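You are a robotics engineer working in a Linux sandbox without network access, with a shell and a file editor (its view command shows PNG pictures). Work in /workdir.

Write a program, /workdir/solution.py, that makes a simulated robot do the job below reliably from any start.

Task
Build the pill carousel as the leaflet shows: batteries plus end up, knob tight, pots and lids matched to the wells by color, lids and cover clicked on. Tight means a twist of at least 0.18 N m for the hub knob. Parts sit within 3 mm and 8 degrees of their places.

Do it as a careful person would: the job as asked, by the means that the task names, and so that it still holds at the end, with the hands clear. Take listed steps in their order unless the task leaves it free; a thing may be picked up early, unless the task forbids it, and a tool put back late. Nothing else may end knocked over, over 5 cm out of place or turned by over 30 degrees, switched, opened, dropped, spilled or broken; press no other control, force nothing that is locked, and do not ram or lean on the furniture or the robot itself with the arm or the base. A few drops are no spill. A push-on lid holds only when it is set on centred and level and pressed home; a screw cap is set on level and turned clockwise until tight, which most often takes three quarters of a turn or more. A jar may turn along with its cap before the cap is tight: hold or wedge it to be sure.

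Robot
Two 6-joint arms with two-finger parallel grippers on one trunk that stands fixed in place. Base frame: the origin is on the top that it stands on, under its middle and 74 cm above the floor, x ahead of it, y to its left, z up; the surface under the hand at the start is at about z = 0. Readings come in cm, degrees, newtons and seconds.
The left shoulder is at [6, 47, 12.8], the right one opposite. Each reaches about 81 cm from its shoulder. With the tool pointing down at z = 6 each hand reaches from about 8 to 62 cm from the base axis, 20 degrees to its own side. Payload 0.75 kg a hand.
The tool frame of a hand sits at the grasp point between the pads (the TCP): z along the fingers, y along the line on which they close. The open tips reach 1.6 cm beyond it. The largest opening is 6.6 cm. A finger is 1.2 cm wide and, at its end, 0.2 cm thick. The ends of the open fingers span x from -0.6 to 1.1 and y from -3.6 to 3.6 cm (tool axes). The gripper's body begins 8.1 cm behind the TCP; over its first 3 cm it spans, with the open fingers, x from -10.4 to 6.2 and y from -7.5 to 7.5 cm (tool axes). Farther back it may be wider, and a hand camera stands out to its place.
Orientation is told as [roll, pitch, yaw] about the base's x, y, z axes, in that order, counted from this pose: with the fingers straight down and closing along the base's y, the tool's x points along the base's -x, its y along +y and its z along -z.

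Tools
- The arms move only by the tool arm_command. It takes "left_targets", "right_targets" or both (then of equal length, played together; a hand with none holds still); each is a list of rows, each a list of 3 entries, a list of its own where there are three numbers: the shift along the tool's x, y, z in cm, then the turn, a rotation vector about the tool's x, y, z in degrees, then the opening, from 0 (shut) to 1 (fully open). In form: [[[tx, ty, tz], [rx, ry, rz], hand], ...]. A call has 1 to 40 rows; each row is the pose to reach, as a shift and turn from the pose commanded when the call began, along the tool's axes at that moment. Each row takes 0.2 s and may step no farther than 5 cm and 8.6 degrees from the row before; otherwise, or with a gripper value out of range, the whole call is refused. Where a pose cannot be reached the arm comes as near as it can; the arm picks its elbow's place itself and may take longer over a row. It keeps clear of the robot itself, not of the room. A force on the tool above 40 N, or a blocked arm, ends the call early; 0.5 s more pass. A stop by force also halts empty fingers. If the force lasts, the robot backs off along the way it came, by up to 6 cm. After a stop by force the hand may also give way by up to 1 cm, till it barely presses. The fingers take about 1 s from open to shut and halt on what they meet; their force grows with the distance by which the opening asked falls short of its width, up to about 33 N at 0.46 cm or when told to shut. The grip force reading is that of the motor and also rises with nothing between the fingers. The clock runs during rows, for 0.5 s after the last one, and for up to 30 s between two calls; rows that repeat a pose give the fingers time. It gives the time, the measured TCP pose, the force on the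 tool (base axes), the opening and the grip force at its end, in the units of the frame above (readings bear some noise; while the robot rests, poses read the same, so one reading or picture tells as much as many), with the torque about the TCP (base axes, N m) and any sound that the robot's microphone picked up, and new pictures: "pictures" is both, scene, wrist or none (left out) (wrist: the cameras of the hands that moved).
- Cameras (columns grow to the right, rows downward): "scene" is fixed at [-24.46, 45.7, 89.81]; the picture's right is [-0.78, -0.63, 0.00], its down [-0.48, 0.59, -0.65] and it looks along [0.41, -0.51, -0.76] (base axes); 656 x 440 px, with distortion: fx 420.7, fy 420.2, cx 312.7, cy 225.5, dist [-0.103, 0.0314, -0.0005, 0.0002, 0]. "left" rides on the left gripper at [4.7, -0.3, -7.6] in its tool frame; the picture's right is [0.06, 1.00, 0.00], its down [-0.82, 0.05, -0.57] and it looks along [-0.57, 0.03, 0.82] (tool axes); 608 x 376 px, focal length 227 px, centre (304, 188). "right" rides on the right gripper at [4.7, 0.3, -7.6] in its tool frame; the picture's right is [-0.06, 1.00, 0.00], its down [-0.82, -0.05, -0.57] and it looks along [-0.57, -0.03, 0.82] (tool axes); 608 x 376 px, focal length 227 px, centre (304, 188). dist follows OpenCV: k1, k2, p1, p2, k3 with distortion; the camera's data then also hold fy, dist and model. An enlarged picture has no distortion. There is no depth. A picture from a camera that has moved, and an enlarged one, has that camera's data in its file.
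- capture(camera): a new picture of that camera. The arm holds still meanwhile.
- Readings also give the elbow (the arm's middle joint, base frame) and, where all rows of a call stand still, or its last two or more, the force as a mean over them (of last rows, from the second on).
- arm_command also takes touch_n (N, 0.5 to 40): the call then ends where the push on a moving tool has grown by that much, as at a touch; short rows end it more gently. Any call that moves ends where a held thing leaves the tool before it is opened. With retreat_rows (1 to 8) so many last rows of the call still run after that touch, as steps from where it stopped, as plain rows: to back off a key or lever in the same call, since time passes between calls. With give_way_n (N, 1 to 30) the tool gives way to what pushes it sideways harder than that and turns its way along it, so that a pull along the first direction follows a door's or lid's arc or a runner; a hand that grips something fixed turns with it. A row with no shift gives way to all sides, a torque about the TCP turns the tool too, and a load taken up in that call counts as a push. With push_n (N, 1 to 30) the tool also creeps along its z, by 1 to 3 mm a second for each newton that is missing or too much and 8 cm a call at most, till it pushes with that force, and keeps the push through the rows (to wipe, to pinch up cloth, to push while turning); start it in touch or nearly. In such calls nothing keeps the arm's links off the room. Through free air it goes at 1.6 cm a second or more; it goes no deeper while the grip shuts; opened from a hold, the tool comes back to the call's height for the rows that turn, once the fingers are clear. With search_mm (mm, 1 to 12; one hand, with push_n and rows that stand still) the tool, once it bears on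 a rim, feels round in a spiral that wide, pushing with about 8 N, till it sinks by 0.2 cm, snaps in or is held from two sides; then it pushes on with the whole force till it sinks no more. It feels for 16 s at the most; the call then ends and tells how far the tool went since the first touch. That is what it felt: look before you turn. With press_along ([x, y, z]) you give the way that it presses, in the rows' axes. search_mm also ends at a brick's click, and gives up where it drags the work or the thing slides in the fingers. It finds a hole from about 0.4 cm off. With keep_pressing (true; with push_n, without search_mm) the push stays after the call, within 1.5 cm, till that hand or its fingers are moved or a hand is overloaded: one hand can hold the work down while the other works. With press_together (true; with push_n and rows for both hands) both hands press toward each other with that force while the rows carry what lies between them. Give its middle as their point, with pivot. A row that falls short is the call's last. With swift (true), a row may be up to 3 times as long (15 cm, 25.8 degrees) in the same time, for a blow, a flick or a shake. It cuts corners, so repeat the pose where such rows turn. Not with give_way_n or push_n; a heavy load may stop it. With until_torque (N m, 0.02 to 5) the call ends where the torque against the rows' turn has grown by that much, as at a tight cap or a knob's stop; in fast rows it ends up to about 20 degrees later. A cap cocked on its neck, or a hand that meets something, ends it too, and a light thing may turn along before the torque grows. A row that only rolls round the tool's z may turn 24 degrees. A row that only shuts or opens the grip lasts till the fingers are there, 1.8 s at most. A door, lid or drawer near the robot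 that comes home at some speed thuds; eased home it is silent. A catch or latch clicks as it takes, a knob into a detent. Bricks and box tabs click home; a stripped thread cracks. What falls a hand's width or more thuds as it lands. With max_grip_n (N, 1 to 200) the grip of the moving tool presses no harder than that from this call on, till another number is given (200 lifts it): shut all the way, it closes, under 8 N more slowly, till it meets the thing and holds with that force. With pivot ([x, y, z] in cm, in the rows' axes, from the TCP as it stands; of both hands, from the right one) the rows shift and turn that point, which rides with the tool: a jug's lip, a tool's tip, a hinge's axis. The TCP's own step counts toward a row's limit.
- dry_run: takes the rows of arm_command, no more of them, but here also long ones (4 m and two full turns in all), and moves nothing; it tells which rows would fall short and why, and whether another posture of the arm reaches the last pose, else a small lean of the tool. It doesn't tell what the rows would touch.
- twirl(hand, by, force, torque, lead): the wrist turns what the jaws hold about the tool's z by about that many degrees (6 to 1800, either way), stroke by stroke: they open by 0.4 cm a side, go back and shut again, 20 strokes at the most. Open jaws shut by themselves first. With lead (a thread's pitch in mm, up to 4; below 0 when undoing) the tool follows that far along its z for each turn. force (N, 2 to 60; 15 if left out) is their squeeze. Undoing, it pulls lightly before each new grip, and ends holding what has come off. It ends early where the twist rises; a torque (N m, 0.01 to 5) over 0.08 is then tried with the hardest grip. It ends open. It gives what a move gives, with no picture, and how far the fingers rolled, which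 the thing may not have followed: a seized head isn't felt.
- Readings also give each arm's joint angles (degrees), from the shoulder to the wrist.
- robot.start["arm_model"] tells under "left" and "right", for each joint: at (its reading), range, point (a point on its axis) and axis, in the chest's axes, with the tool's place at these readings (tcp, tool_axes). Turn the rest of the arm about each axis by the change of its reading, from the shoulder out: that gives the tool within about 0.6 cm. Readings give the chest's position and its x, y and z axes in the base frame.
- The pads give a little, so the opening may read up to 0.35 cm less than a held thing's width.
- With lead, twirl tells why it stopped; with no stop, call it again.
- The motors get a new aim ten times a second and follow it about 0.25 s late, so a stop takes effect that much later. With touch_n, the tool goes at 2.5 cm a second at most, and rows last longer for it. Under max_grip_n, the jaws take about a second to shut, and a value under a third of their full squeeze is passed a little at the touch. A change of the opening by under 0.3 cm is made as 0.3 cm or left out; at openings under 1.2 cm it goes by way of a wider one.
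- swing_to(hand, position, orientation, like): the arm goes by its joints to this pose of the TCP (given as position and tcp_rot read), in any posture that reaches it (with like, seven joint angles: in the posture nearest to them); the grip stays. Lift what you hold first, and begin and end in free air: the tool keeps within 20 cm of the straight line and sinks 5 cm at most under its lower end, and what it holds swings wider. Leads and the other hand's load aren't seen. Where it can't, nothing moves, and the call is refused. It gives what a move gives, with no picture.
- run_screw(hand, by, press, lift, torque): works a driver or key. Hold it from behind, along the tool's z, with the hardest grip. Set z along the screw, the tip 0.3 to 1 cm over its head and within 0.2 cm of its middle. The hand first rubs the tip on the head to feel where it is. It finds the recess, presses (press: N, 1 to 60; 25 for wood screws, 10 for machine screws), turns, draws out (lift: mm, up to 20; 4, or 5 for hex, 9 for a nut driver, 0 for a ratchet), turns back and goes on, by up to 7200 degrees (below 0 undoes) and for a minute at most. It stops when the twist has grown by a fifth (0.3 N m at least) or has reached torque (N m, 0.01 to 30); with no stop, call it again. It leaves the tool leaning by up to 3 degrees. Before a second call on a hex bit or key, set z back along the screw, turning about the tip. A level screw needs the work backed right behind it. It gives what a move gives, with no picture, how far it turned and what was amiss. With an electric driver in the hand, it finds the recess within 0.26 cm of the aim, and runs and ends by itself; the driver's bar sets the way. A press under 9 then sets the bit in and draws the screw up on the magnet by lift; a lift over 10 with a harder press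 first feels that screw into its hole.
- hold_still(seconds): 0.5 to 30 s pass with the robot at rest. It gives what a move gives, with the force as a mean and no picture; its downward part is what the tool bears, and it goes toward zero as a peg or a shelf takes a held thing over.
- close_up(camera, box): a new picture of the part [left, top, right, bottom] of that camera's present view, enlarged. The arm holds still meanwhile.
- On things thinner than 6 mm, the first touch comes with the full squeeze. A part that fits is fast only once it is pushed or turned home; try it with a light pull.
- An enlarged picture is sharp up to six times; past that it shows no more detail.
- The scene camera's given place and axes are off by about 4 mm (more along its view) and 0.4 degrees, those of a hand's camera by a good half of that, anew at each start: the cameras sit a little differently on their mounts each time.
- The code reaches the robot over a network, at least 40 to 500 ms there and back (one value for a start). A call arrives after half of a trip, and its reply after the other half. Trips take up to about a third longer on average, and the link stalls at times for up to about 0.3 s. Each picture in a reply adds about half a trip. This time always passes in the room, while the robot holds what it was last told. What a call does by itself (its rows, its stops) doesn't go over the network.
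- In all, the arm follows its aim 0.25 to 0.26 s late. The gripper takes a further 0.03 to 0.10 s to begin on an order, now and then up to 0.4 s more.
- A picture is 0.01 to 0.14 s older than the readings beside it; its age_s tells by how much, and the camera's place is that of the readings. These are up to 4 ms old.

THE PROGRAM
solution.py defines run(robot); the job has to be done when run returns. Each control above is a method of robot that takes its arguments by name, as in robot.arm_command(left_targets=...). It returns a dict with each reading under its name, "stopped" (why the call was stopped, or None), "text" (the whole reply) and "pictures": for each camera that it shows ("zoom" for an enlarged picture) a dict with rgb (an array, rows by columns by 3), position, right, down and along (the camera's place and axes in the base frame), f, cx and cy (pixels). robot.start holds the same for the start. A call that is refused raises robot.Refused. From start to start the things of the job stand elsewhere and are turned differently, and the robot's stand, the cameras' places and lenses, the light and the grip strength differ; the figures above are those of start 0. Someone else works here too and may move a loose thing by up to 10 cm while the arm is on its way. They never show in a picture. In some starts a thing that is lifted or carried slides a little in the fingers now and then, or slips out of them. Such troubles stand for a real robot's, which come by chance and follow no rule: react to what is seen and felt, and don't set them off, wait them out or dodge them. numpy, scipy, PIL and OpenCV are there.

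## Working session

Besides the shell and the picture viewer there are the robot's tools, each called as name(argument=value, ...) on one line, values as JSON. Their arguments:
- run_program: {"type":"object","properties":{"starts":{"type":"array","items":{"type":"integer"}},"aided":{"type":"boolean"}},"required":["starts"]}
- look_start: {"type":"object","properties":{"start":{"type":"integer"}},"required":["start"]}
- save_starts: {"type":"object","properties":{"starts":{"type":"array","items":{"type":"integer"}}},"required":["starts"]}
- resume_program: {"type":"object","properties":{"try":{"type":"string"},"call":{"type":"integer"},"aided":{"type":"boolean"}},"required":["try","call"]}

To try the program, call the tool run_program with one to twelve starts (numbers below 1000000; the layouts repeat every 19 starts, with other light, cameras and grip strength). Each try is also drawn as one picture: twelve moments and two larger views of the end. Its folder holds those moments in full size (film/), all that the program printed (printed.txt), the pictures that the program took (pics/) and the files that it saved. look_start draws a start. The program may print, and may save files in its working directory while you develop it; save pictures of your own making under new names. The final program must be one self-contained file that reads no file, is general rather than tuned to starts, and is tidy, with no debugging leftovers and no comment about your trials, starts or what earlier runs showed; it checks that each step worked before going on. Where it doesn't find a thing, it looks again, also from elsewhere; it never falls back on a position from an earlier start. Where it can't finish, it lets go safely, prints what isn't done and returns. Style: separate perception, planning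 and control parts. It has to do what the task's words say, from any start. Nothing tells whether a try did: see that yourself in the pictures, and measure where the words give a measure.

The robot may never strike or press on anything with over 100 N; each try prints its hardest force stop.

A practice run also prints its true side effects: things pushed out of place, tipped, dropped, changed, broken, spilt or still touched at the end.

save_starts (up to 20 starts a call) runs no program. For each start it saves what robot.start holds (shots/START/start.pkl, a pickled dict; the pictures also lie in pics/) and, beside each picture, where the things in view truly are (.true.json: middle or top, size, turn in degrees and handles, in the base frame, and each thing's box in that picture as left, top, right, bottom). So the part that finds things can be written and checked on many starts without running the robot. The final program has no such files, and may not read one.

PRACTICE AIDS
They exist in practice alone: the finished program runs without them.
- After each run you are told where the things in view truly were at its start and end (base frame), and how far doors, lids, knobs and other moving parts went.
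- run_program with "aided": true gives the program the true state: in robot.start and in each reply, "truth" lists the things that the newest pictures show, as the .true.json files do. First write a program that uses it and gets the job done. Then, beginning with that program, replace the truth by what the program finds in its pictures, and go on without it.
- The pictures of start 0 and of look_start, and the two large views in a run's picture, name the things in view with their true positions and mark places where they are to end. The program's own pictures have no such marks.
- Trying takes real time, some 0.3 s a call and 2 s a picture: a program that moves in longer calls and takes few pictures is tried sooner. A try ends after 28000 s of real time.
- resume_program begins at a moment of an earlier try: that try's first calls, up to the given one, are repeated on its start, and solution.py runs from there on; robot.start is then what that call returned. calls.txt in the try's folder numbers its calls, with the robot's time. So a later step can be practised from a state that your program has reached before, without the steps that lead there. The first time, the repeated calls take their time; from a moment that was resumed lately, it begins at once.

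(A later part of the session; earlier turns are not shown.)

View /workdir/runs/050_start167/film.png

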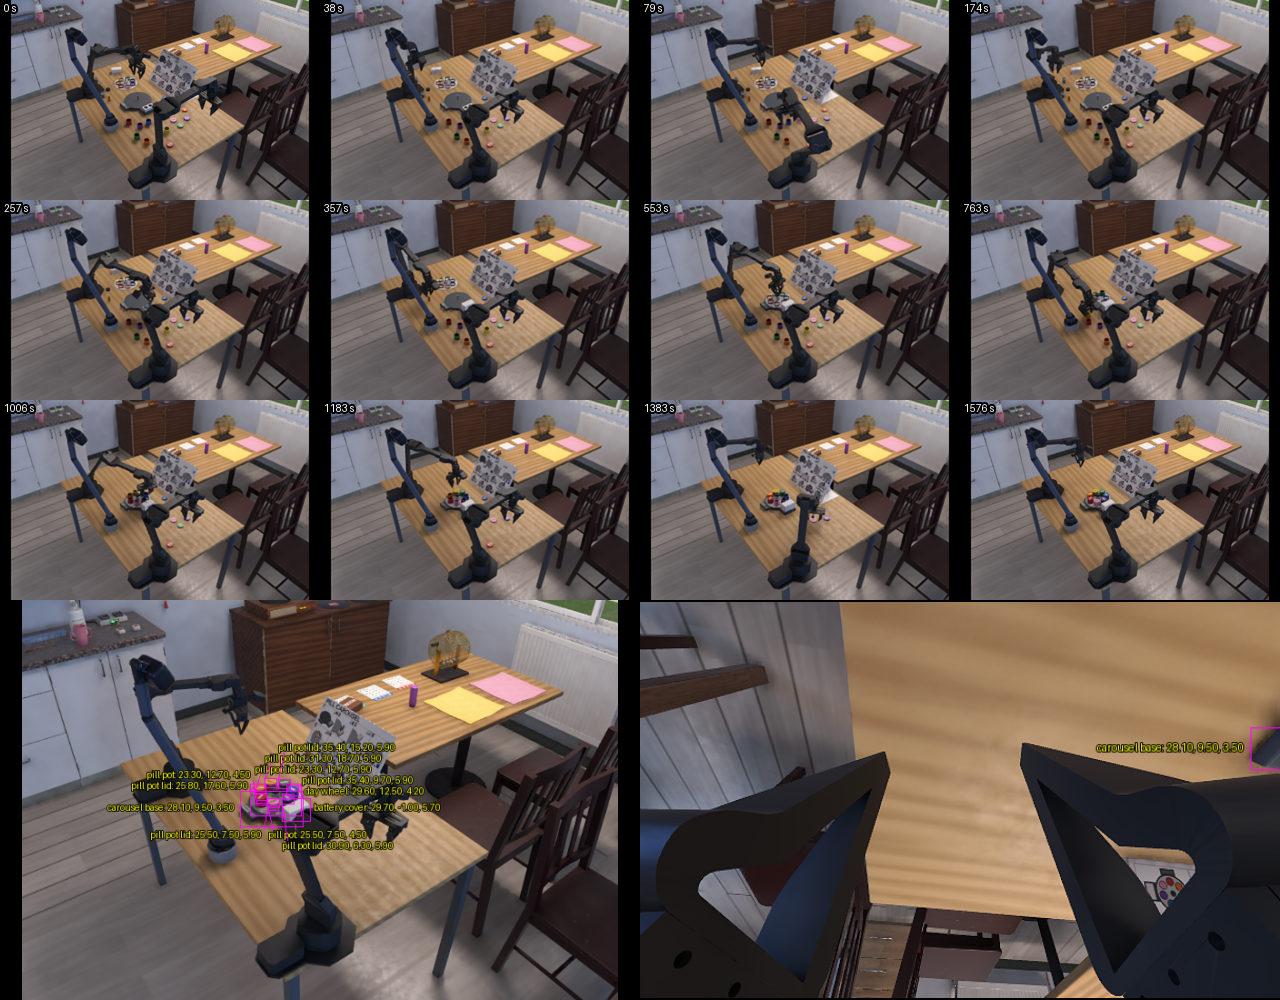

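```bash
cd /workdir; sed -n 60,620p solution.py
```

```text
def shifted(frame, shift):
    return pose(frame[:3, :3], frame[:3, 3] + shift)


def spun(frame, angle):
    """A pose turned about the upright through its origin."""
    return pose(turn([0, 0, angle]) @ frame[:3, :3], frame[:3, 3])


def heading(vector):
    return math.degrees(math.atan2(vector[1], vector[0]))


def is_lying(frame):
    return abs(frame[2, 2]) < 0.7


def is_tipped(frame):
    return frame[2, 2] < 0.985


def yaw_of(frame):
    return heading(frame[:3, 2 if is_lying(frame) else 0])


def tilt_of(frame):
    return angle_between(frame[:3, 2], UP)


def angle_between(a, b):
    return math.degrees(math.atan2(np.linalg.norm(np.cross(a, b)), np.dot(a, b)))


def wrap(angle, period=360.0):
    return (angle + period / 2) % period - period / 2


def unit(vector):
    return vector / np.linalg.norm(vector, axis=-1, keepdims=True)


def distance(a, b):
    """How far apart two poses are, seen from above."""
    return float(np.linalg.norm(a[:2, 3] - b[:2, 3]))


def angle_apart(a, b):
    return float(np.linalg.norm(turn_vector(b[:3, :3] @ a[:3, :3].T)))


def between(a, b, share):
    rotation = turn(share * turn_vector(b[:3, :3] @ a[:3, :3].T)) @ a[:3, :3]
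    return pose(rotation, a[:3, 3] + share * (b[:3, 3] - a[:3, 3]))


def steps_between(a, b, stride, swing=8.0):
    """Poses in a straight line after a, up to and with b, no more than `stride` cm and `swing` degrees apart."""
    count = max(1, math.ceil(max(np.linalg.norm(b[:3, 3] - a[:3, 3]) / stride, angle_apart(a, b) / swing)))
    return [between(a, b, k / count) for k in range(1, count + 1)]


class Shape:
    """A part as upright tubes and convex blocks, with the edges that show in a picture."""

    def __init__(self):
        self.rings, self.walls, self.lines, self.tubes, self.hulls = [], [], [], [], []

    def ring(self, radius, z, at=(0, 0)):
        self.rings.append((*at, radius, z))
        return self

    def wall(self, radius, low, high, at=(0, 0)):
        self.walls.append((*at, radius, low, high))
        return self

    def line(self, a, b):
        self.lines.append((np.array(a, float), np.array(b, float)))
        return self

    def solid_tube(self, inner, outer, low, high, at=(0, 0)):
        self.tubes.append((*at, inner, outer, low, high))
        return self

    def solid_hull(self, corners):
        self.hulls.append(np.unique(ConvexHull(corners).equations.round(6), axis=0))
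        return self

    def solid_box(self, low, high):
        return self.solid_hull(list(itertools.product(*zip(low, high))))

    def tube(self, inner, outer, low, high, at=(0, 0)):
        self.solid_tube(inner, outer, low, high, at).wall(outer, low, high, at)
        self.ring(outer, low, at).ring(outer, high, at)
        return self.ring(inner, high, at) if inner else self

    def box(self, low, high):
        corners = list(itertools.product(*zip(low, high)))
        for a, b in itertools.combinations(corners, 2):
            if sum(i != j for i, j in zip(a, b)) == 1:
                self.line(a, b)
        return self.solid_box(low, high)

    def edges(self, eye, step):
        """Points along the edges, about a step apart, and the edges' directions there."""
        points, directions = [], []
        for x, y, radius, z in self.rings:
            a = np.linspace(0, 2 * np.pi, max(12, int(2 * np.pi * radius / step)), endpoint=False)
            points.append(np.c_[x + radius * np.cos(a), y + radius * np.sin(a), np.full(len(a), z)])
            directions.append(np.c_[-np.sin(a), np.cos(a), np.zeros(len(a))])
        lines = list(self.lines)
        for x, y, radius, low, high in self.walls:
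            away = math.hypot(eye[0] - x, eye[1] - y)
            for side in (-1, 1) if away > 1.3 * radius else ():
                a = math.atan2(eye[1] - y, eye[0] - x) + side * math.acos(radius / away)
                foot = np.array([x + radius * math.cos(a), y + radius * math.sin(a), 0])
                lines.append((foot + low * UP, foot + high * UP))
        for a, b in lines:
            count = max(1, int(np.linalg.norm(b - a) / step))
            points.append(a + np.outer((np.arange(count) + 0.5) / count, b - a))
            directions.append(np.tile(unit(b - a), (count, 1)))
        return np.vstack(points), np.vstack(directions)

    def hides(self, points, eye, margin=-0.02):
        """Which points the solids, grown by the margin, hide from the eye."""
        rays = eye - points
        rays[np.abs(rays) < 1e-9] = 1e-9
        hidden = np.zeros(len(points), bool)
        for x, y, inner, outer, low, high in self.tubes:
            ends = (np.array([[low - margin], [high + margin]]) - points[:, 2]) / rays[:, 2]
            first, last = np.clip(ends.min(0), 0, 1), np.clip(ends.max(0), 0, 1)
            start, way = points[:, :2] - (x, y), rays[:, :2]
            nearest = np.clip(-(start * way).sum(1) / (way * way).sum(1), first, last)
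            away = [np.linalg.norm(start + way * t[:, None], axis=1) for t in (nearest, first, last)]
            hidden |= (last > first) & (away[0] < outer + margin) & (np.maximum(away[1], away[2]) > inner - margin)
        for planes in self.hulls:
            slope = rays @ planes[:, :3].T + 1e-12
            crossing = (margin - points @ planes[:, :3].T - planes[:, 3]) / slope
            way_in, way_out = np.where(slope < 0, crossing, 0), np.where(slope > 0, crossing, 1)
            hidden |= way_out.min(1, initial=1) > way_in.max(1, initial=0)
        return hidden

    def distances(self, points):
        """How far the points are from the solids; below zero inside them."""
        nearest = np.full(len(points), np.inf)
        for x, y, inner, outer, low, high in self.tubes:
            away = np.hypot(points[:, 0] - x, points[:, 1] - y)
            across = np.maximum(away - outer, inner - away) if inner else away - outer
            along = np.maximum(points[:, 2] - high, low - points[:, 2])
            outside = np.hypot(np.maximum(across, 0), np.maximum(along, 0))
            nearest = np.minimum(nearest, outside + np.minimum(np.maximum(across, along), 0))
        for planes in self.hulls:
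            nearest = np.minimum(nearest, (points @ planes[:, :3].T + planes[:, 3]).max(1))
        return nearest


def room_about(points, solids):
    """How far each point is from the table and from these (shape, pose) pairs."""
    room = points[:, 2].copy()
    for shape, frame in solids:
        room = np.minimum(room, shape.distances(carry(inverse(frame), points)))
    return room


# ======================================================================================
# The robot's build.
# ======================================================================================

SIDES = {'left': 1, 'right': -1}
UPPER_ARM, FOREARM, HAND = np.array([6.0, 0.0, 30.0]), 30.0, 19.97
LEAST_JOINTS, MOST_JOINTS = np.array([[-167, -96, 10, -100, 10, -167], [167, 62, 163, 100, 118, 167]])
WIDEST, TIP = 6.6, 1.7
MOUNTS = {'left': pose(turn([-28.07, -26.45, 83.65]), [4.70, -0.28, -7.555]),
          'right': pose(turn([-26.88, -28.53, 90.22]), [4.70, 0.28, -7.555])}


def shoulder(hand):
    return np.array([6.0, 47.0 * SIDES[hand], 12.8])


def spin(axis, angle):
    c, s = math.cos(math.radians(angle)), math.sin(math.radians(angle))
    i, j = (axis + 1) % 3, (axis + 2) % 3
    matrix = np.eye(3)
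    matrix[i, i], matrix[i, j], matrix[j, i], matrix[j, j] = c, -s, s, c
    return matrix


def arm_links(hand, joints):
    """The elbow, the wrist and the tool's pose at these six joint angles."""
    side = SIDES[hand]
    axes = spin(2, -side * joints[0]) @ spin(1, joints[1])
    elbow = shoulder(hand) + axes @ UPPER_ARM
    axes = axes @ spin(1, joints[2] - 90)
    wrist = elbow + FOREARM * axes[:, 0]
    axes = axes @ spin(0, -side * joints[3]) @ spin(1, joints[4]) @ spin(0, -side * joints[5])
    return elbow, wrist, pose(axes @ spin(1, 90), wrist + HAND * axes[:, 0])


def tool_at(hand, joints):
    return arm_links(hand, joints)[2]


def stretch(hand, tool):
    """How far the wrist is from the shoulder."""
    return float(np.linalg.norm(tool[:3, 3] - HAND * tool[:3, 2] - shoulder(hand)))


def joints_for(hand, tool):
    """The joint angles, elbow up, that bring the tool to this pose or as near as the arm's length allows."""
    side, upper = SIDES[hand], np.linalg.norm(UPPER_ARM)
    wrist = tool[:3, 3] - HAND * tool[:3, 2] - shoulder(hand)
    out, span = math.hypot(wrist[0], wrist[1]), np.linalg.norm(wrist)
    bend = math.acos(np.clip((upper ** 2 + span ** 2 - FOREARM ** 2) / (2 * upper * span), -1, 1))
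    rise = math.atan2(out, wrist[2]) - bend
    drop = math.degrees(math.atan2(upper * math.cos(rise) - wrist[2], out - upper * math.sin(rise)))
    lift = math.degrees(rise - math.atan2(UPPER_ARM[0], UPPER_ARM[2]))
    m = (spin(2, heading(wrist)) @ spin(1, drop)).T @ tool[:3, :3] @ spin(1, -90)
    roll, pitch, twist = np.degrees([math.atan2(m[1, 0], -m[2, 0]), math.acos(np.clip(m[0, 0], -1, 1)),
                                     math.atan2(m[0, 1], m[0, 2])])
    return np.array([-side * heading(wrist), lift, drop + 90 - lift, -side * roll, pitch, -side * twist])


def gravity_load(hand, joints):
    """Roughly, the share of the arm's weight that twists each joint."""
    elbow, wrist, tool = arm_links(hand, joints)
    out = np.array([math.cos(math.radians(joints[0])), -SIDES[hand] * math.sin(math.radians(joints[0])), 0])
    upper, fore, grip = (elbow - shoulder(hand)) @ out, (wrist - elbow) @ out, (tool[:3, 3] - wrist) @ out
    return np.array([0, 2.1 * upper + 1.2 * fore + 0.4 * grip, 1.2 * fore + 0.4 * grip, 0, 0.4 * grip, 0]) / 30


def pointing(yaw, lean=0.0):
    """The tool's axes with the fingers leaning away from the camera's side."""
    return spin(2, yaw) @ spin(1, -lean) @ TOOL_DOWN


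def lowest_tip(tool):
    """The point of the shut fingers, in the tool's axes, that touches a level top first."""
    return np.array([0.3 - 0.55 * np.clip(tool[2, 0] / 0.09, -1, 1), 0, TIP - 0.05])


def fingers_shape(gap):
    """The two fingers and their slides, a little generous, in the tool's axes."""
    wedge = np.array([[0.9, 0, 1.95], [-0.2, 0, 1.95], [0.9, 0.3, 1.95], [-0.2, 0.3, 1.95], [1.9, 0.3, -3],
                      [1.9, 2.6, -3], [-3.7, 0.7, -5.1], [-3.7, 2.6, -5.1], [0, 0.7, -6], [1.9, 2.6, -6]])
    slide = np.array([[x, y, z] for x, z in [(1.8, -2.9), (2.9, -3.6), (3.4, -5), (3, -6.2), (-3.7, -6.2), (-3.7, -5.1)]
                      for y in (0.7, 4.4)])
    shape = Shape()
    for side, corners in itertools.product((-1, 1), (wedge, slide)):
        shape.solid_hull((corners + [0, gap / 2, 0]) * [1, side, 1])
    return shape


def hand_points(gap):
    """Points on the hand's surface in the tool's axes, and how much room each one needs."""
    points = []
    for back in (0, 0.4, 0.8, 1.3, 1.9, 2.6, 3.4, 4.4):
        for x in np.linspace(-0.4 - 0.5 * back, 0.9 + 0.2 * back, 5):
            points += [(x, gap / 2 + y, TIP - back) for y in (0, 0.22 + 0.45 * back)]
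    points += [(x, gap / 2 + y, z) for x, z in ((-3.7, -5.1), (-1, -3.6), (1.8, -2.9), (3.2, -4), (3.2, -7), (-3.7, -7))
               for y in (0.5, 1.8, 3.1)]
    points += [(x, -y, z) for x, y, z in points]
    rail = itertools.product((-2.6, 0, 2.6), np.linspace(-7.5, 7.5, 9), (-7.7, -10.2))
    camera = itertools.product((4.5, 6.3), (-1.2, 1.2), (-7.2, -9.5))
    bracket = [(x, y, z) for x, z in ((-4.5, -8.7), (-7, -11), (-9, -10.2), (-10.8, -9.6), (-12.2, -12), (-8.5, -14.2))
               for y in (-2.6, 0, 2.6)]
    wrist = [(*(4.5 * spin(2, angle)[:2, 0]), z) for angle in range(0, 360, 45) for z in (-13.5, -18, -22)]
    points += [*rail, *camera, *bracket, *wrist]
    points = np.array(points)
    return points, np.clip(0.1 + 0.07 * (TIP - points[:, 2]), 0.1, 0.9)


def fixtures_shape():
    """The robot's mast and the feet of its arms."""
    shape = Shape().solid_tube(0, 5.4, 0, 4.5).solid_tube(0, 3.8, 0, 11).solid_tube(0, 5.3, 0, 60, (-4, 0))
    for hand in SIDES:
        shape.solid_tube(0, 10.2, 0, 1.2, shoulder(hand)[:2]).solid_tube(0, 6.8, 0, 16, shoulder(hand)[:2])
    return shape


FIXTURES = fixtures_shape()
KEEP_OUT = (Shape().solid_tube(0, 11.05, 0, 8.55, shoulder('left')[:2])
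            .solid_tube(0, 11.05, 0, 8.55, shoulder('right')[:2]))


# ======================================================================================
# The parts. Each has its origin in the middle of its underside; the base has it under the pin.
# ======================================================================================

COLOURS = ('red', 'orange', 'yellow', 'green', 'blue', 'purple', 'pink')
WELLS = {colour: 6.4 * spin(2, -90 - k * 360 / 7)[:2, 0] for k, colour in enumerate(COLOURS)}
CELL_HOLES = ((13.72, -1.9), (13.72, 1.9))
DECK, HOLDER_TOP, PIN_TOP, WELL_FLOOR, WELL_RIM = 2.2, 4.39, 7.0, 0.35, 1.6


def circle(radius, z, at=(0, 0), count=24):
    a = np.linspace(0, 2 * np.pi, count, endpoint=False)
    return np.c_[at[0] + radius * np.cos(a), at[1] + radius * np.sin(a), np.full(count, z)]


def base_shape():
    shape = Shape().solid_tube(0, 10.29, 0, DECK).ring(10.3, 1.79).ring(10.3, DECK).ring(10.3, 0)
    shape.solid_box([8, -5, 0], [16.7, 5, DECK]).solid_box([-4.4, -13.5, 0], [4.4, -8, DECK])
    shape.box([11.73, -4, DECK], [15.72, 4, HOLDER_TOP])
    shape.solid_tube(0, 0.39, DECK, PIN_TOP).wall(0.39, DECK, 6.0).ring(0.39, DECK)
    for hole in CELL_HOLES:
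        shape.ring(1.367, HOLDER_TOP, hole)
    for y in (-12.9, -10.92):
        shape.line([-3.6, y, DECK], [0.2, y, DECK])
    for x in (-3.92, 0.5):
        shape.line([x, -12.6, DECK], [x, -11.2, DECK])
    return shape


def wheel_shape():
    shape = Shape().solid_tube(0.95, 9.8, 0, WELL_FLOOR).ring(9.8, WELL_FLOOR).tube(0.95, 1.58, WELL_FLOOR, 3.6)
    for well in WELLS.values():
        shape.tube(2.03, 2.25, WELL_FLOOR, WELL_RIM, well).ring(2.03, WELL_FLOOR, well)
    return shape


def pot_shape():
    shape = Shape().solid_tube(1.58, 1.87, 0, 3.38).solid_tube(0, 1.8, 0, 0.3).wall(1.87, 0.5, 3.38)
    return shape.ring(1.87, 3.38).ring(1.58, 3.38).ring(1.82, 0)


def capped(radius, shoulder_z, top_radius, height, hem=0.0):
    """A drum whose flat top is a little narrower than its wall."""
    shape = Shape().solid_tube(0, radius, 0, shoulder_z).solid_tube(0, top_radius, 0, height)
    return shape.wall(radius, hem, shoulder_z).ring(radius, hem).ring(top_radius, height)


def leaflet_shape():
    """The folded card, with the origin in the middle of its front foot and x pointing behind it."""
    face = [(0, -21, 0), (0, 21, 0), (15, 21, 26), (15, -21, 26)]
    shape = Shape().solid_hull(face + [(19, -21, 0), (19, 21, 0)])
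    for a, b in zip(face, face[1:] + face[:1]):
        shape.line(a, b)
    return shape


@dataclass(eq=False, repr=False)
class Kind:
    name: str
    shape: Shape
    radius: float
    height: float
    skin: np.ndarray
    period: float = 0.0
    width: float = 0.0
    bite: float = 0.0
    tilt_doubt: float = 0.8
    size_doubt: float = 0.008
    least_merit: float = 0.55
    topples: bool = False

    def tipped(self, angle, level=0.0):
        """The attitude in which the part leans so far, with its lowest point at this level."""
        sine = math.sin(math.radians(angle))
        return pose(turn([0, angle, 0]), [-sine * self.height / 2, 0, level + sine * self.radius])

    @property
    def attitudes(self):
        """How the part can rest on the table."""
        return (UPRIGHT, self.tipped(90)) if self.topples else (UPRIGHT,)

    @property
    def perches(self):
        """Roughly, how it can come to rest on or against other parts."""
        leaning = itertools.product((25, 55, 90), (0.8, 3.2)) if self.radius < 3 else ()
        return [self.tipped(0, level) for level in (0.8, 2.5, 4.2, 6.1, 7.7)] + [self.tipped(*way) for way in leaning]


BASE = Kind('base', base_shape(), 10.3, PIN_TOP, circle(7, DECK), period=360, tilt_doubt=0.3, size_doubt=0.003,
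            least_merit=0.5)
WHEEL = Kind('wheel', wheel_shape(), 9.8, 3.6, circle(3.2, WELL_FLOOR), period=360 / 7, width=3.16, bite=1.8,
             tilt_doubt=0.3, size_doubt=0.002, least_merit=0.5)
COVER = Kind('cover', Shape().box([-2.355, -4.36, 0], [2.355, 4.36, 4.47]), 5.0, 4.47, circle(1.8, 4.47), period=180,
             width=4.71, bite=2.0)
BATTERY = Kind('battery', capped(1.3, 4.7, 1.22, 4.83, 0.12).ring(1.3, 3.3).ring(0.34, 4.97), 1.3, 5.0,
               np.r_[circle(0.8, 4.84), circle(1.3, 4.0)], width=2.6, bite=2.0, least_merit=0.52, topples=True)
BUSHING = Kind('bushing', Shape().tube(0.54, 0.9, 0, 3.8), 0.9, 3.8, np.r_[circle(0.72, 3.8), circle(0.9, 2.5)],
               width=1.8, bite=1.8, least_merit=0.5, topples=True)
KNOB = Kind('knob', capped(1.71, 1.32, 1.62, 1.66), 1.72, 1.9, circle(1.2, 1.8), width=3.42, bite=1.5)
POT = Kind('pot', pot_shape(), 1.9, 3.38, np.r_[circle(1.73, 3.38), circle(1.87, 2.5), circle(1.58, 2.7)],
           width=3.75, bite=1.6, topples=True)
LID = Kind('lid', capped(2.22, 0.95, 2.09, 1.25).ring(2.22, 0.82), 2.25, 1.25,
           np.r_[circle(1.85, 1.25), circle(2.22, 0.5)], width=4.42, bite=0.95)
LEAFLET = Kind('leaflet', leaflet_shape(), 28.0, 26.0,
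               np.array([[15 * s, y, 26 * s] for s in (0.2, 0.5, 0.8) for y in range(-18, 19, 4)]),
               period=360, least_merit=0.4)


def outline(kind):
    """Points on a part's outside."""
    if kind is COVER:
        return np.array(list(itertools.product((-2.36, 0, 2.36), np.linspace(-4.36, 4.36, 5), (0, 4.47))))
    top = WELL_RIM if kind is WHEEL else kind.height
    foot = circle(kind.radius, 0, count=int(8 + 4 * kind.radius))
    return np.r_[foot, circle(kind.radius, top, count=12), [[0, 0, 0]]]


@dataclass(eq=False, repr=False)
class Part:
    """`state` is one of lost, loose, held and fitted; `attitude` is the pose on the carrier apart from x, y and yaw."""
    kind: Kind
    colour: str = ''
    state: str = 'lost'
    carrier: 'Part' = None
    attitude: np.ndarray = None
    handled: bool = False

    def __str__(self):
        return f'{self.colour} {self.kind.name}'.strip()

    @property
    def stack(self):
        """This part and all those that carry it."""
        return [self, *self.carrier.stack] if self.carrier else [self]


@dataclass
class Seat:
    """Where a part belongs on its carrier.

    The part passes over everything at the height `clear` above it and has to be in line within `tolerance` at `mouth`.
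    The `marks` are the parts by which the camera finds the seat.
    """
    carrier: Part
    offset: np.ndarray
    clear: float
    mouth: float
    tolerance: float
    marks: tuple


# ======================================================================================
# Perception: fitting a shape's edges to a picture.
# ======================================================================================

TABLE_DEPTH, TABLE_SIDE = 72.0, 72.0
FIRM, RESTING = (0.6, 0.6, 2, 0.3, 0.3, 0.15), (1.5, 1.5, 4, 1.5, 1.5, 0.4)
VAGUE, ADRIFT = (6, 6, 6, 2, 2, 2), (15, 15, 15, 2, 2, 2)


class View:
    """A picture without distortion, and the camera that took it; `cast` is how that camera renders white."""

    def __init__(self, picture, source=None, gap=None):
        self.source, self.gap = source, gap
        self.rgb = np.ascontiguousarray(picture['rgb'])
        self.f, self.centre = picture['f'], np.array([picture['cx'], picture['cy']])
        self.height, self.width = self.rgb.shape[:2]
        axes = np.array([picture['right'], picture['down'], picture['along']], float).T
        self.read_camera = pose(Rotation.from_matrix(axes).as_matrix(), picture['position'])
        self.camera = self.read_camera
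        self.blockers, self.cast = [], np.ones(3)

    @property
    @functools.lru_cache(maxsize=1)
    def lab(self):
        return cv2.cvtColor(self.rgb.astype(np.float32) / 255, cv2.COLOR_RGB2Lab)

    @property
    @functools.lru_cache(maxsize=1)
    def smooth(self):
        return cv2.GaussianBlur(self.lab, (0, 0), 0.8)

    @property
    def eye(self):
        return self.camera[:3, 3]

    def project(self, points):
        local = carry(inverse(self.camera), points)
        return self.centre + self.f * local[..., :2] / np.maximum(local[..., 2:], 0.1)

    def inside(self, pixels, border=2):
        return np.all((pixels > border) & (pixels < np.array([self.width, self.height]) - border), -1)

    def pixel_size(self, point):
        return max(carry(inverse(self.camera), point)[2], 1.0) / self.f

    def sample(self, image, pixels):
        grid = (np.asarray(pixels) - 0.5).astype(np.float32).reshape(len(pixels), -1, 2)
        values = cv2.remap(image, grid, None, cv2.INTER_LINEAR, borderMode=cv2.BORDER_REPLICATE)
        return values.reshape(*np.shape(pixels)[:-1], *image.shape[2:])

    def shows(self, points, others=()):
        """Which points lie in the picture and behind none of the (shape, pose) pairs."""
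        seen = self.inside(self.project(points))
        for shape, frame in itertools.chain(self.blockers, others):
            if seen.any():
                back = inverse(frame)
                seen[seen] = ~shape.hides(carry(back, points[seen]), carry(back, self.eye), 0.08)
        return seen

    @functools.lru_cache(maxsize=5)
    def edge_maps(self, scale):
        """For each of eight directions, how strong an edge runs that way within `scale` pixels."""
        small = cv2.resize(self.lab, None, fx=1 / scale, fy=1 / scale, interpolation=cv2.INTER_AREA)
        small = cv2.GaussianBlur(small, (0, 0), 0.6)
        gx, gy = (cv2.Sobel(small, cv2.CV_32F, *order) / 8 for order in ((1, 0), (0, 1)))
        xx, yy, xy = (gx * gx).sum(2), (gy * gy).sum(2), (gx * gy).sum(2)
        power = np.sqrt((xx - yy) ** 2 + 4 * xy ** 2)
        normal = 0.5 * np.arctan2(2 * xy, xx - yy)
        strength = power / (power + 9)
        maps = [strength * np.exp(4 * (np.cos(2 * (normal - k * np.pi / 8)) - 1)) for k in range(8)]
        maps = [cv2.GaussianBlur(m.astype(np.float32), (0, 0), 0.7) for m in maps]
        maps = [m - 0.7 * cv2.blur(m, (11, 11)) for m in maps]
        return np.pad(np.array(maps), ((0, 0), (1, 1), (1, 1)))

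    def edge_strength(self, x, y, depth, directions, scale):
        """The edge maps at points that are given in the camera's axes."""
        maps, zoom = self.edge_maps(scale), np.float32(self.f / scale) / np.maximum(depth, np.float32(0.1))
        columns = np.clip(np.float32(self.centre[0] / scale + 1) + x * zoom, 0, maps.shape[2] - 1).astype(np.int32)
        rows = np.clip(np.float32(self.centre[1] / scale + 1) + y * zoom, 0, maps.shape[1] - 1).astype(np.int32)
        return maps[directions, rows, columns]

    def has_edges(self, points, pixels):
        """Which points are in sight and have a fair share of edges within so many pixels."""
        strong = (self.edge_maps(2).max(0) > 0.2).astype(np.float32)
        size = int(pixels * 1.3) | 1
        near = cv2.blur(strong, (size, size)) * size
        return self.shows(points) & (self.sample(near, self.project(points) / 2 + 1) > 2.5)


class Fit:
    """A pose, the share of the shape's visible edges that the picture bears out, and the pose's information."""

    def __init__(self, frame, support=0.0, count=0, information=None):
        self.pose, self.support, self.count, self.information = frame, support, count, information


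def visible_edges(view, shape, frame, others=(), spacing=4.0):
    """The shape's edge points that the view shows, their pixels and the edges' normals in the picture."""
    eye = carry(inverse(frame), view.eye)
    local, along = shape.edges(eye, max(spacing * view.pixel_size(frame[:3, 3]), 0.05))
    keep = ~shape.hides(local, eye)
    keep[keep] = view.shows(carry(frame, local[keep]), others)
    local, along = local[keep], along[keep]
    pixels = view.project(carry(frame, local))
    tangents = unit(view.project(carry(frame, local + 0.01 * along)) - pixels + 1e-12)
    return local, pixels, np.c_[-tangents[:, 1], tangents[:, 0]]


def edge_candidates(view, pixels, normals, reach):
    """Along each normal: where edges of that direction lie and how much each one counts."""
    steps = np.arange(-reach - 1, reach + 1.01, 0.5)
    line = pixels[:, None] + steps[None, :, None] * normals[:, None]
    aside = np.c_[normals[:, 1], -normals[:, 0]][:, None]
    left, middle, right = (view.sample(view.smooth, line + k * aside) for k in (-1.2, 0, 1.2))
    profile = (left + middle + right) / 3
    across = np.linalg.norm(profile[:, 2:] - profile[:, :-2], axis=2)
    along = np.linalg.norm(right - left, axis=2)[:, 1:-1] / 2.4
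    before, peak, after = across[:, :-2], across[:, 1:-1], across[:, 2:]
    is_edge = (peak > before) & (peak >= after) & (peak > 1.0) & (along[:, 1:-1] < 0.5 * peak + 0.3)
    offsets = steps[2:-2] + 0.25 * (before - after) / np.minimum(before - 2 * peak + after, -1e-6)
    return np.where(is_edge, offsets, 0), is_edge * peak ** 2 / (peak ** 2 + 6)


def refine(view, shape, frame, slack, others=(), reach=5.0, prior=None):
```

```bash
cd /workdir; sed -n 620,1130p solution.py
```

```text
def refine(view, shape, frame, slack, others=(), reach=5.0, prior=None):
    """Pull the shape's edges onto the picture's.

    `slack` holds the standard deviations (three turns, three shifts, base axes) of the pose about `prior`.
    """
    prior = frame if prior is None else prior
    stiffness = np.diag(1 / np.square(slack))
    support, count, information = 0.0, 0, np.zeros((6, 6))
    grain = max(1.0, 0.025 / view.pixel_size(frame[:3, 3]))
    for width in grain * np.geomspace(reach / 2, 0.6, 6):
        local, pixels, normals = visible_edges(view, shape, frame, others)
        count = len(local)
        if count < 10:
            return Fit(frame)
        offsets, weights = edge_candidates(view, pixels, normals, math.ceil(3 * width))
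        for _ in range(3):
            points = carry(frame, local)
            now = view.project(points)
            misses = offsets - ((now - pixels) * normals).sum(1)[:, None]
            likely = weights * np.exp(-0.5 * (misses / width) ** 2)
            total = likely.sum(1)
            miss = (likely * misses).sum(1) / np.maximum(total, 1e-9)
            trust = weights.max(1) * total / (total + 0.15)
            pull = np.stack([((view.project(points + 1e-3 * axis) - now) * normals).sum(1) / 1e-3
                             for axis in np.eye(3)], 1)
            jacobian = np.c_[np.radians(np.cross(points - frame[:3, 3], pull)), pull]
            information = jacobian.T @ (jacobian * trust[:, None]) / (1 + width) ** 2
            strain = np.r_[turn_vector(frame[:3, :3] @ prior[:3, :3].T), frame[:3, 3] - prior[:3, 3]]
            step = np.linalg.solve(information + stiffness,
                                   jacobian.T @ (trust * miss) / (1 + width) ** 2 - stiffness @ strain)
            frame = pose(turn(step[:3]) @ frame[:3, :3], frame[:3, 3] + step[3:])
        support = float((weights * np.exp(-0.5 * (misses / (0.9 * grain)) ** 2)).max(1).mean())
    return Fit(frame, support, count, information)


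def sweep(view, shape, frame, radius, others=(), keep=3):
    """The best matches of the shape within `radius` cm of its pose, across the line of sight."""
    middle = frame[:3, 3]
    sight = unit(middle - view.eye)
    span = np.linalg.norm(middle - view.eye)
    pixel = view.pixel_size(middle)
    scale = int(np.clip(round(radius / pixel / 25), 1, 4))
    local, _, normals = visible_edges(view, shape, frame, others, 2.5 * scale)
    if len(local) < 10:
        return []
    chosen = np.linspace(0, len(local) - 1, min(len(local), 250)).astype(int)
    bins = np.round(np.arctan2(normals[chosen, 1], normals[chosen, 0]) * 8 / np.pi).astype(int) % 8
    side = unit(np.cross(view.camera[:3, 1], sight))
    steps = np.arange(-radius, radius + 1e-6, scale * pixel)
    grid = np.stack(np.meshgrid(steps, steps), -1).reshape(-1, 2)
    swings = turn(np.degrees(grid / span) @ np.array([side, np.cross(sight, side)]))
    rays = (carry(frame, local[chosen]) - view.eye).T.astype(np.float32)
    seen = (view.camera[:3, :3].T @ swings).astype(np.float32) @ rays
    scores = view.edge_strength(seen[:, 0], seen[:, 1], seen[:, 2], bins, scale).mean(1).reshape(len(steps), len(steps))
    peaks = np.flatnonzero(scores >= cv2.dilate(scores, np.ones((5, 5))))
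    best = peaks[np.argsort(-scores.flat[peaks])[:keep]]
    return [(scores.flat[k], pose(swings[k] @ frame[:3, :3], view.eye + swings[k] @ (middle - view.eye)), scale)
            for k in best]


def match(view, shape, frames, radius, slack, others=()):
    """The best fit of the shape within `radius` cm of any of these poses."""
    starts = sorted(((*start, frame) for frame in frames for start in sweep(view, shape, frame, radius, others)),
                    key=lambda start: -start[0])
    fits = [polish(view, shape, start, scale, slack, others, frame) for score, start, scale, frame in starts[:3]
            if score > 0.7 * starts[0][0]]
    return max(fits, key=lambda fit: fit.support, default=Fit(frames[0]))


def polish(view, shape, frame, scale, slack, others=(), prior=None):
    prior = frame if prior is None else prior
    rough = refine(view, shape, frame, slack, others, 2.5 * scale + 2, prior)
    return refine(view, shape, rough.pose, slack, others, 3.0, prior)


def verify(view, shape, frame, others=(), strays=(), margin=0.07):
    """A fit that keeps close to the pose unless a free one is better by the margin, and whether it did keep close.

    If neither is good, free ones are also begun from the stray poses; these must be better by twice the margin.
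    """
    firm = match(view, shape, [frame], 0.5, FIRM, others)
    free = polish(view, shape, firm.pose, 1, VAGUE, others)
    if len(strays) and max(firm.support, free.support) < 0.55:
        stray = match(view, shape, strays, 1.0, VAGUE, others)
        free = stray if stray.support > max(firm.support + 2 * margin, free.support) else free
    return (free, False) if free.support > firm.support + margin else (firm, True)


def share_in_sight(view, shape, frame, others=()):
    """How much shows of those edges that face the camera."""
    eye = carry(inverse(frame), view.eye)
    local, _ = shape.edges(eye, 0.5)
    return float(view.shows(carry(frame, local[~shape.hides(local, eye)]), others).mean())


def comb(view, kind, attitude, is_free, keep):
    """The best matches of a resting part anywhere on the free table."""
    tile, period = max(8.0, 1.5 * kind.radius), 360 if is_tipped(attitude) else kind.period or 1
    found = []
    for x, y in itertools.product(np.arange(tile / 2, TABLE_DEPTH, tile),
                                  np.arange(tile / 2 - TABLE_SIDE, TABLE_SIDE, tile)):
        middle = np.array([x, y, attitude[2, 3]])
        pixel = view.pixel_size(middle)
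        if not 8 < kind.radius / pixel < view.width or not view.inside(view.project(middle), -0.7 * tile / pixel):
            continue
        scale = int(np.clip(kind.radius / pixel / 15, 2, 5))
        steps = np.arange(-tile / 2, tile / 2, scale * pixel)
        shifts = np.c_[np.stack(np.meshgrid(steps, steps), -1).reshape(-1, 2), np.zeros(len(steps) ** 2)]
        likely = is_free(middle + shifts) & view.has_edges(middle + shifts + UP * kind.height / 2, kind.radius / pixel)
        for yaw in np.arange(0, period, max(3.0, min(12.0, 60 * scale * pixel / kind.radius))) if likely.any() else ():
            frame = standing(x, y, 0, yaw) @ attitude
            if kind is LEAFLET and (abs(wrap(yaw)) > 45 or x < 30):
                continue
            scores = np.zeros((len(steps), len(steps)), np.float32)
            scores.flat[likely] = match_scores(view, kind.shape, frame, shifts[likely], scale)
            peaks = np.flatnonzero((scores >= cv2.dilate(scores, np.ones((7, 7)))) & (scores > 0.12))
            peaks = peaks[np.argsort(-scores.flat[peaks])[:3]]
            found += [(scores.flat[k], shifted(frame, shifts[k]), scale) for k in peaks]
    best = []
    for _, frame, scale in sorted(found, key=lambda match: -match[0]):
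        if len(best) < keep and all(distance(frame, other) > 1.5 or abs(wrap(yaw_of(frame) - yaw_of(other))) > 25
                                    for other, _ in best):
            best.append((frame, scale))
    return best


def match_scores(view, shape, frame, shifts, scale):
    """How well the picture's edges match the shape's, for each shift of its pose."""
    eye = carry(inverse(frame), view.eye)
    local, along = shape.edges(eye, 2.5 * scale * view.pixel_size(frame[:3, 3]))
    chosen = np.flatnonzero(~shape.hides(local, eye))
    chosen = chosen[::1 + len(chosen) // 100]
    if not len(chosen):
        return 0
    points = carry(frame, local[chosen])
    tangents = view.project(points + 0.01 * along[chosen] @ frame[:3, :3].T) - view.project(points)
    bins = np.round(np.arctan2(tangents[:, 0], -tangents[:, 1]) * 8 / np.pi).astype(int) % 8
    moves = (shifts @ view.camera[:3, :3]).astype(np.float32)
    seen = moves[:, None] + carry(inverse(view.camera), points).astype(np.float32)
    return view.edge_strength(seen[..., 0], seen[..., 1], seen[..., 2], bins, scale).mean(1)


def tint(view, points):
    """Hue, saturation and brightness of the more colourful half of these points, or None if there are too few."""
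    if len(points) < 4:
        return None
    rgb = (view.sample(view.rgb, view.project(points)) / (255 * view.cast)).astype(np.float32)
    saturation = np.ptp(rgb, axis=1) / (rgb.max(1) + 0.1)
    middle = np.median(rgb[saturation >= np.median(saturation)], axis=0)
    return cv2.cvtColor(middle[None, None], cv2.COLOR_RGB2HSV)[0, 0]


def visible_skin(view, kind, frame, others=()):
    """Points on what shows of a part, a little inside its outline."""
    skin = kind.skin[~kind.shape.hides(kind.skin, carry(inverse(frame), view.eye))]
    return carry(frame, skin[view.shows(carry(frame, skin), others)] * [0.8, 0.8, 1])


def skin_tint(view, kind, frame, others=()):
    return tint(view, visible_skin(view, kind, frame, others))


# ======================================================================================
# Perception: one Kalman filter for the arms' errors, the cameras' mounts and the parts' places.
# ======================================================================================

GATE = 7.0


class Belief:
    """An arm's state is its joints' offsets and sag and its camera's turn and shift; a part's is x, y, yaw."""

    ARM_DOUBT = [1.0, 1.0, 1.0, 2.5, 2.5, 4.0] + [0, 0.3, 0.3, 0, 0.8, 0] + [0.2] * 3 + [0.17] * 3
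    SCENE_DOUBT = [0.35] * 3 + [0.5] * 3

    def __init__(self):
        self.mean, self.spread, self.slots = np.zeros(0), np.zeros((0, 0)), {}
        for hand in SIDES:
            self.reset(hand, np.zeros(len(self.ARM_DOUBT)), self.ARM_DOUBT)
        self.reset('scene', np.zeros(6), self.SCENE_DOUBT)

    def reset(self, key, mean, doubt):
        if key not in self.slots:
            self.slots[key] = np.arange(len(mean)) + len(self.mean)
            self.mean, self.spread = np.pad(self.mean, (0, len(mean))), np.pad(self.spread, (0, len(mean)))
        slot = self.slots[key]
        self.mean[slot] = mean
        self.spread[slot] = self.spread[:, slot] = 0
        self.loosen(key, doubt)

    def loosen(self, key, doubt):
        self.spread[self.slots[key], self.slots[key]] += np.square(doubt)

    def state(self, key):
        return self.mean[self.slots[key]]

    def joint_error(self, hand, joints):
        state = self.state(hand)
        return state[:6] + state[6:12] * gravity_load(hand, joints)

    def true_tool(self, hand, read):
        joints = joints_for(hand, read)
        return tool_at(hand, joints + self.joint_error(hand, joints)) @ inverse(tool_at(hand, joints)) @ read

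    def read_joints(self, hand, tool):
        joints = joints_for(hand, tool)
        return joints - self.joint_error(hand, joints)

    def mount(self, hand):
        state = self.state(hand)
        return pose(turn(state[12:15]) @ MOUNTS[hand][:3, :3], MOUNTS[hand][:3, 3] + state[15:])

    def camera(self, source, read_camera):
        if source in SIDES:
            return self.true_tool(source, read_camera @ inverse(MOUNTS[source])) @ self.mount(source)
        state = self.state(source)
        return pose(turn(state[:3]) @ read_camera[:3, :3], read_camera[:3, 3] + state[3:])

    def place(self, part, frame, doubt=1.0, carrier=None):
        """Start afresh on a part that rests at this pose; from now on it moves with its carrier, if it has one."""
        frame = inverse(self.pose_of(carrier)) @ frame if carrier else frame
        part.carrier, part.attitude = carrier, inverse(standing(*frame[:2, 3], 0, yaw_of(frame))) @ frame
        self.reset(part, [*frame[:2, 3], yaw_of(frame)], [doubt, doubt, 10 * doubt])

    def pose_of(self, part):
        x, y, yaw = self.state(part)
        return (self.pose_of(part.carrier) if part.carrier else UPRIGHT) @ standing(x, y, 0, yaw) @ part.attitude

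    def unsettle(self, part, shift):
        """Allow that a part's stack has shifted by about so much, and that its members have moved within their play."""
        for member in part.stack:
            self.loosen(member, [0.03, 0.03, 0.8] if member.carrier else [shift, shift, 0.15 + shift])

    def update(self, keys, expect, fit, noise):
        """Take in a fitted pose unless it is too surprising; returns by how many deviations it was."""
        def miss():
            expected = expect()
            return np.r_[turn_vector(fit.pose[:3, :3] @ expected[:3, :3].T), fit.pose[:3, 3] - expected[:3, 3]]

        residual, jacobian = miss(), np.zeros((6, len(self.mean)))
        for index in np.concatenate([self.slots[key] for key in keys]):
            self.mean[index] += 1e-3
            jacobian[:, index] = (residual - miss()) / 1e-3
            self.mean[index] -= 1e-3
        noise = noise + 4 * np.linalg.inv(fit.information + 1e-5 * np.eye(6))
        weight = np.linalg.inv(jacobian @ self.spread @ jacobian.T + noise)
        surprise = math.sqrt(residual @ weight @ residual)
        if surprise < GATE:
            gain = self.spread @ jacobian.T @ weight / max(1.0, surprise / 4) ** 2
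            self.mean += gain @ residual
            self.spread -= gain @ jacobian @ self.spread
            self.spread = (self.spread + self.spread.T) / 2
        return surprise

    def see(self, view, part, fit):
        """Take in a resting part's fit in a view; returns how surprising it was."""
        sight = fit.pose[:3, 3] - view.eye
        noise = np.diag([part.kind.tilt_doubt ** 2] * 3 + [0.02 ** 2] * 3)
        noise[3:, 3:] += np.outer(sight, sight) * part.kind.size_doubt ** 2
        assumed = view.camera
        return self.update((view.source, *part.stack), lambda: assumed @ inverse(
            self.camera(view.source, view.read_camera)) @ self.pose_of(part), fit, noise)


# ======================================================================================
# Perception: finding the parts, telling their colours and keeping track of them.
# ======================================================================================

HUES = {'red': (1, 4), 'orange': (23, 5), 'yellow': (48, 6), 'green': (128, 20), 'blue': (221, 9), 'purple': (267, 13),
        'pink': (334, 11)}
GREYS = {BASE: (0.94, 1.0, 1.09), WHEEL: (1.0, 1.0, 1.0)}


def colour_cost(seen, colour):
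    hue, spread = HUES[colour]
    return 2.0 if seen is None else min(abs(wrap(seen[0] - hue)) / spread, 4.0)


def discord(part, tints):
    """How much more these tints speak for another colour than for the part's."""
    tints = [seen for seen in tints if seen is not None]
    if not part.colour or not tints:
        return 0.0
    costs = {colour: np.mean([colour_cost(seen, colour) for seen in tints]) for colour in COLOURS}
    return costs[part.colour] - min(costs.values())


def looks_like(kind, seen):
    """Whether a tint could be that of this kind of part."""
    if seen is None:
        return False
    hue, saturation, brightness = seen
    if kind in (POT, LID):
        return saturation > 0.15 and min(colour_cost(seen, colour) for colour in COLOURS) < 3
    if kind is BUSHING:
        return 20 < hue < 60 and saturation > 0.52
    if kind in (BASE, KNOB):
        return brightness < 0.6 and saturation * brightness < 0.17
    return saturation < 0.35 and (kind is BATTERY or brightness > 0.25)


def is_home(kind, offset):
    """Whether a part with this pose relative to its seat counts as being in it, or as ready to be clicked on."""
    if kind in (COVER, LID):
        return np.linalg.norm(offset[:2, 3]) < 0.45 and abs(offset[2, 3]) < 1.0 and tilt_of(offset) < 14
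    turned = kind is WHEEL and abs(yaw_of(offset)) > 5
    down = abs(offset[2, 3]) < 0.3 + 0.8 / kind.radius
    return np.linalg.norm(offset[:2, 3]) < 0.28 and down and tilt_of(offset) < 6 and not turned


@dataclass
class Hold:
    """A part between a hand's fingers, with its pose in the hand camera's axes as gripped and as last seen."""
    hand: str
    part: Part
    gripped: np.ndarray
    seen: np.ndarray


class World:
    """The parts and what is known of their places."""

    def __init__(self):
        self.belief, self.hold = Belief(), None
        self.leaflet, self.base, self.wheel, self.cover, self.bushing, self.knob = (
            Part(kind) for kind in (LEAFLET, BASE, WHEEL, COVER, BUSHING, KNOB))
        self.batteries = [Part(BATTERY), Part(BATTERY)]
        self.pots, self.lids = ({colour: Part(kind, colour) for colour in COLOURS} for kind in (POT, LID))
        self.parts = [self.leaflet, self.base, self.wheel, *self.pots.values(), *self.lids.values(), self.cover,
                      *self.batteries, self.knob, self.bushing]

    def pose_of(self, part):
        return self.belief.pose_of(part)

    def seat_pose(self, seat):
        return self.pose_of(seat.carrier) @ seat.offset

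    def take_hold(self, hand, part, held):
        self.belief.place(part, self.pose_of(part))
        seen = inverse(self.belief.mount(hand)) @ held
        part.state, self.hold = 'held', Hold(hand, part, seen, seen)

    def held_pose(self):
        """The held part's pose in the tool's axes."""
        return self.belief.mount(self.hold.hand) @ self.hold.seen

    def is_holding(self, hand):
        return self.hold is not None and self.hold.hand == hand

    def lost(self, kind=None):
        return [part for part in self.parts if part.state == 'lost' and kind in (None, part.kind)]

    def solids(self, near, within, but=()):
        """The (shape, pose) pairs of the resting parts around a point."""
        resting = [(part, self.pose_of(part)) for part in self.parts
                   if part not in but and all(member.state in ('loose', 'fitted') for member in part.stack)]
        return [(part.kind.shape, frame) for part, frame in resting
                if np.linalg.norm(frame[:2, 3] - near[:2]) < within + part.kind.radius + 7 * (part.kind is BASE)]

    def room_at(self, points, but=()):
        """How far points just above the table are from the known things."""
        points = np.c_[points[:, :2], np.full(len(points), 0.2)]
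        room = FIXTURES.distances(points)
        for shape, frame in self.solids(points.mean(0), np.ptp(points, axis=0).max() + 12, but):
            room = np.minimum(room, shape.distances(carry(inverse(frame), points)))
        return room

    def settled(self, kind, frame, eye):
        """A pose moved a little along the line of sight, till the part just rests on something; None if it can't."""
        steps = np.linspace(-1.2, 1.2, 25)
        shifts, solids = np.outer(steps, unit(frame[:3, 3] - eye)), self.solids(frame[:3, 3], kind.radius + kind.height)
        points = carry(frame, np.r_[outline(kind), kind.skin, circle(kind.radius / 2, 0)])
        gaps = np.abs([room_about(points + shift, solids).min() for shift in shifts])
        best = np.argmin(gaps + 0.15 * np.abs(steps))
        return shifted(frame, shifts[best]) if gaps[best] < 0.3 else None


class Eyes:
    """Takes pictures and feeds what they show to the world."""

    def __init__(self, link, world):
        self.link, self.world, self.belief = link, world, world.belief
        self.lenses = {source: View(picture) for source, picture in link.robot.start['pictures'].items()}
        self.whites = {source: [] for source in self.lenses}

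    def take(self, source, box=None):
        lens = self.lenses[source]
        box = box or [0, 0, lens.width, lens.height]
        picture = self.link.call('close_up', camera=source, box=[float(value) for value in box])['pictures']['zoom']
        return self.correct(View(picture, source, self.link.readings.get(f'{source}_finger_gap')))

    def correct(self, view):
        """Bring a view's camera, and the fingers and their load before it, up to date with the belief."""
        view.camera = self.belief.camera(view.source, view.read_camera)
        view.cast = np.median(self.whites[view.source] or [np.ones(3)], axis=0)
        if view.source in SIDES:
            view.blockers = [(fingers_shape(view.gap), self.tool_of(view))]
        if self.world.is_holding(view.source):
            view.blockers.append((self.world.hold.part.kind.shape, view.camera @ self.world.hold.seen))
        return view

    def tool_of(self, view):
        return view.camera @ inverse(self.belief.mount(view.source))

    def aim_at(self, source, points, tool=None):
        """An enlarged picture that holds these points; a hand's camera needs its tool's pose."""
        lens = self.lenses[source]
        if source in SIDES:
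            lens.camera = tool @ self.belief.mount(source)
        size = np.array([lens.width, lens.height], float)
        pixels = np.clip(lens.project(points), 0, size)
        extent = size * np.clip((np.ptp(pixels, axis=0) / size).max(), 0.25, 1)
        corner = np.clip((pixels.min(0) + pixels.max(0) - extent) / 2, 0, size - extent)
        return self.take(source, [*corner, *(corner + extent)])

    def around(self, part, frame):
        return self.world.solids(frame[:3, 3], part.kind.radius + 5, [part])

    def observe(self, view, part, radius, slack=RESTING, yaws=(0,)):
        """Look for a resting part near its believed place and take in what shows; tells whether it is there."""
        frame = self.world.pose_of(part)
        others = self.around(part, frame)
        fit = match(self.correct(view), part.kind.shape, [spun(frame, yaw) for yaw in yaws], radius, slack, others)
        likely = (fit.support > 0.42 and fit.count > 25
                  and discord(part, [skin_tint(view, part.kind, fit.pose, others)]) < 1.5)
        surprise = self.belief.see(view, part, fit) if likely else math.inf
        return surprise < GATE

    def missing(self, view, parts):
        """Those of the resting parts that ought to show plainly in a view and don't."""
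        for part in parts:
            frame = self.world.pose_of(part)
            others = self.around(part, frame)
            large = part.kind.radius > 15 * view.pixel_size(frame[:3, 3])
            if large and share_in_sight(view, part.kind.shape, frame, others) > 0.8:
                fit = match(view, part.kind.shape, [frame], 1.0, RESTING, others)
                if fit.support < 0.35:
                    yield part

    def rate(self, view, kind, frame, scale, slack):
        """A fit that is begun from a rough match, and its merit."""
        others = self.world.solids(frame[:3, 3], kind.radius + 5)
        fit = polish(view, kind.shape, frame, scale, slack, others)
        fit.tint = skin_tint(view, kind, fit.pose, others)
        merit = fit.support * min(1.0, 0.3 + share_in_sight(view, kind.shape, fit.pose, others)) if fit.count else 0
        return merit * looks_like(kind, fit.tint), fit

    def on_table(self, view, kind, attitudes):
        """Candidates for a kind of part on the free table: merit, view, fit and resting pose."""
        world, small = self.world, min(kind.radius, 2.4)
        for attitude in attitudes:
            for frame, scale in comb(view, kind, attitude, lambda points: world.room_at(points) > small - 0.8,
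                                     len(world.lost(kind)) + 2):
                merit, fit = self.rate(view, kind, frame, scale, (2, 2, 6, 1, 1, 0.6))
                yield merit, view, fit, frame

    def perched(self, view, kind, perches):
        """The same for a part that has fallen on or against others."""
        def is_filled(frame):
            return frame is not None and looks_like(kind, tint(view, carry(frame, kind.skin * [0.35, 0.35, 1])))

        for perch in perches:
            for frame, scale in comb(view, kind, perch, lambda points: self.world.room_at(points) < kind.radius, 12):
                if is_filled(frame):
                    frame = self.world.settled(kind, polish(view, kind.shape, frame, scale, ADRIFT).pose, view.eye)
                if is_filled(frame):
                    merit, fit = self.rate(view, kind, frame, 1, RESTING)
                    yield merit - 0.04, view, fit, frame

    def find(self, kind, views, attitudes=(UPRIGHT,), perches=()):
        """Give the lost parts of a kind the places of the best candidates in these views."""
        lost, found, chosen, apart = self.world.lost(kind), [], [], 1.6 * max(kind.radius, 2)
        for view in map(self.correct, views):
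            if sum(merit > kind.least_merit + 0.15 for merit, *_ in chosen) < len(lost):
                found += [*self.on_table(view, kind, attitudes), *self.perched(view, kind, perches)]
                found = sorted((one for one in found if one[0] > kind.least_merit), key=lambda one: -one[0])
                chosen = [one for k, one in enumerate(found)
                          if all(distance(one[3], better[3]) > apart for better in found[:k])]
        costs = np.zeros((len(chosen), len(lost)))
        for row, (merit, _, _, frame) in enumerate(chosen):
            tints = [fit.tint for _, _, fit, other in found if distance(frame, other) < apart]
            costs[row] = [discord(part, tints) - 2 * merit for part in lost]
        for row, column in zip(*linear_sum_assignment(np.minimum(costs, 0))):
            if costs[row, column] < 0:
                self.adopt(lost[column], *chosen[row][1:])

    def adopt(self, part, view, fit, frame):
        """Begin to track a part from a fit and the resting pose that goes with it."""
        if part.kind is WHEEL:
            fit.pose = self.match_wells(view, fit.pose)
        if part.kind is BATTERY and is_lying(frame):
            fit.pose, frame = self.match_ends(view, fit.pose, frame)
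        if part.kind.period or is_lying(frame):
            frame = spun(frame, yaw_of(fit.pose) - yaw_of(frame))
        self.belief.place(part, frame, max(2.0, part.kind.radius / 5))
        part.state = 'loose'
        self.belief.see(view, part, fit)

    def match_wells(self, view, frame):
        """The wheel's pose, turned by whole wells so that their colours agree."""
        rims = [carry(frame, circle(2.14, WELL_RIM, WELLS[colour])) for colour in COLOURS]
        seen = [tint(view, rim[view.shows(rim)]) for rim in rims]
        costs = [sum(colour_cost(seen[(i + k) % 7], colour) for i, colour in enumerate(COLOURS)) for k in range(7)]
        shift = np.argmin(costs)
        return frame @ standing(0, 0, 0, -shift * 360 / 7)

    @staticmethod
    def match_ends(view, *frames):
        """These poses of a lying battery, turned end for end if its green end shows where the silver one should."""
        ends = [carry(frames[0], [[0, 0, z] for z in np.linspace(low, low + 1, 8)]) for low in (0.5, 3.5)]
        redness = [np.median(view.sample(view.lab, view.project(end + 0.8 * UP))[:, 1]) for end in ends]
```

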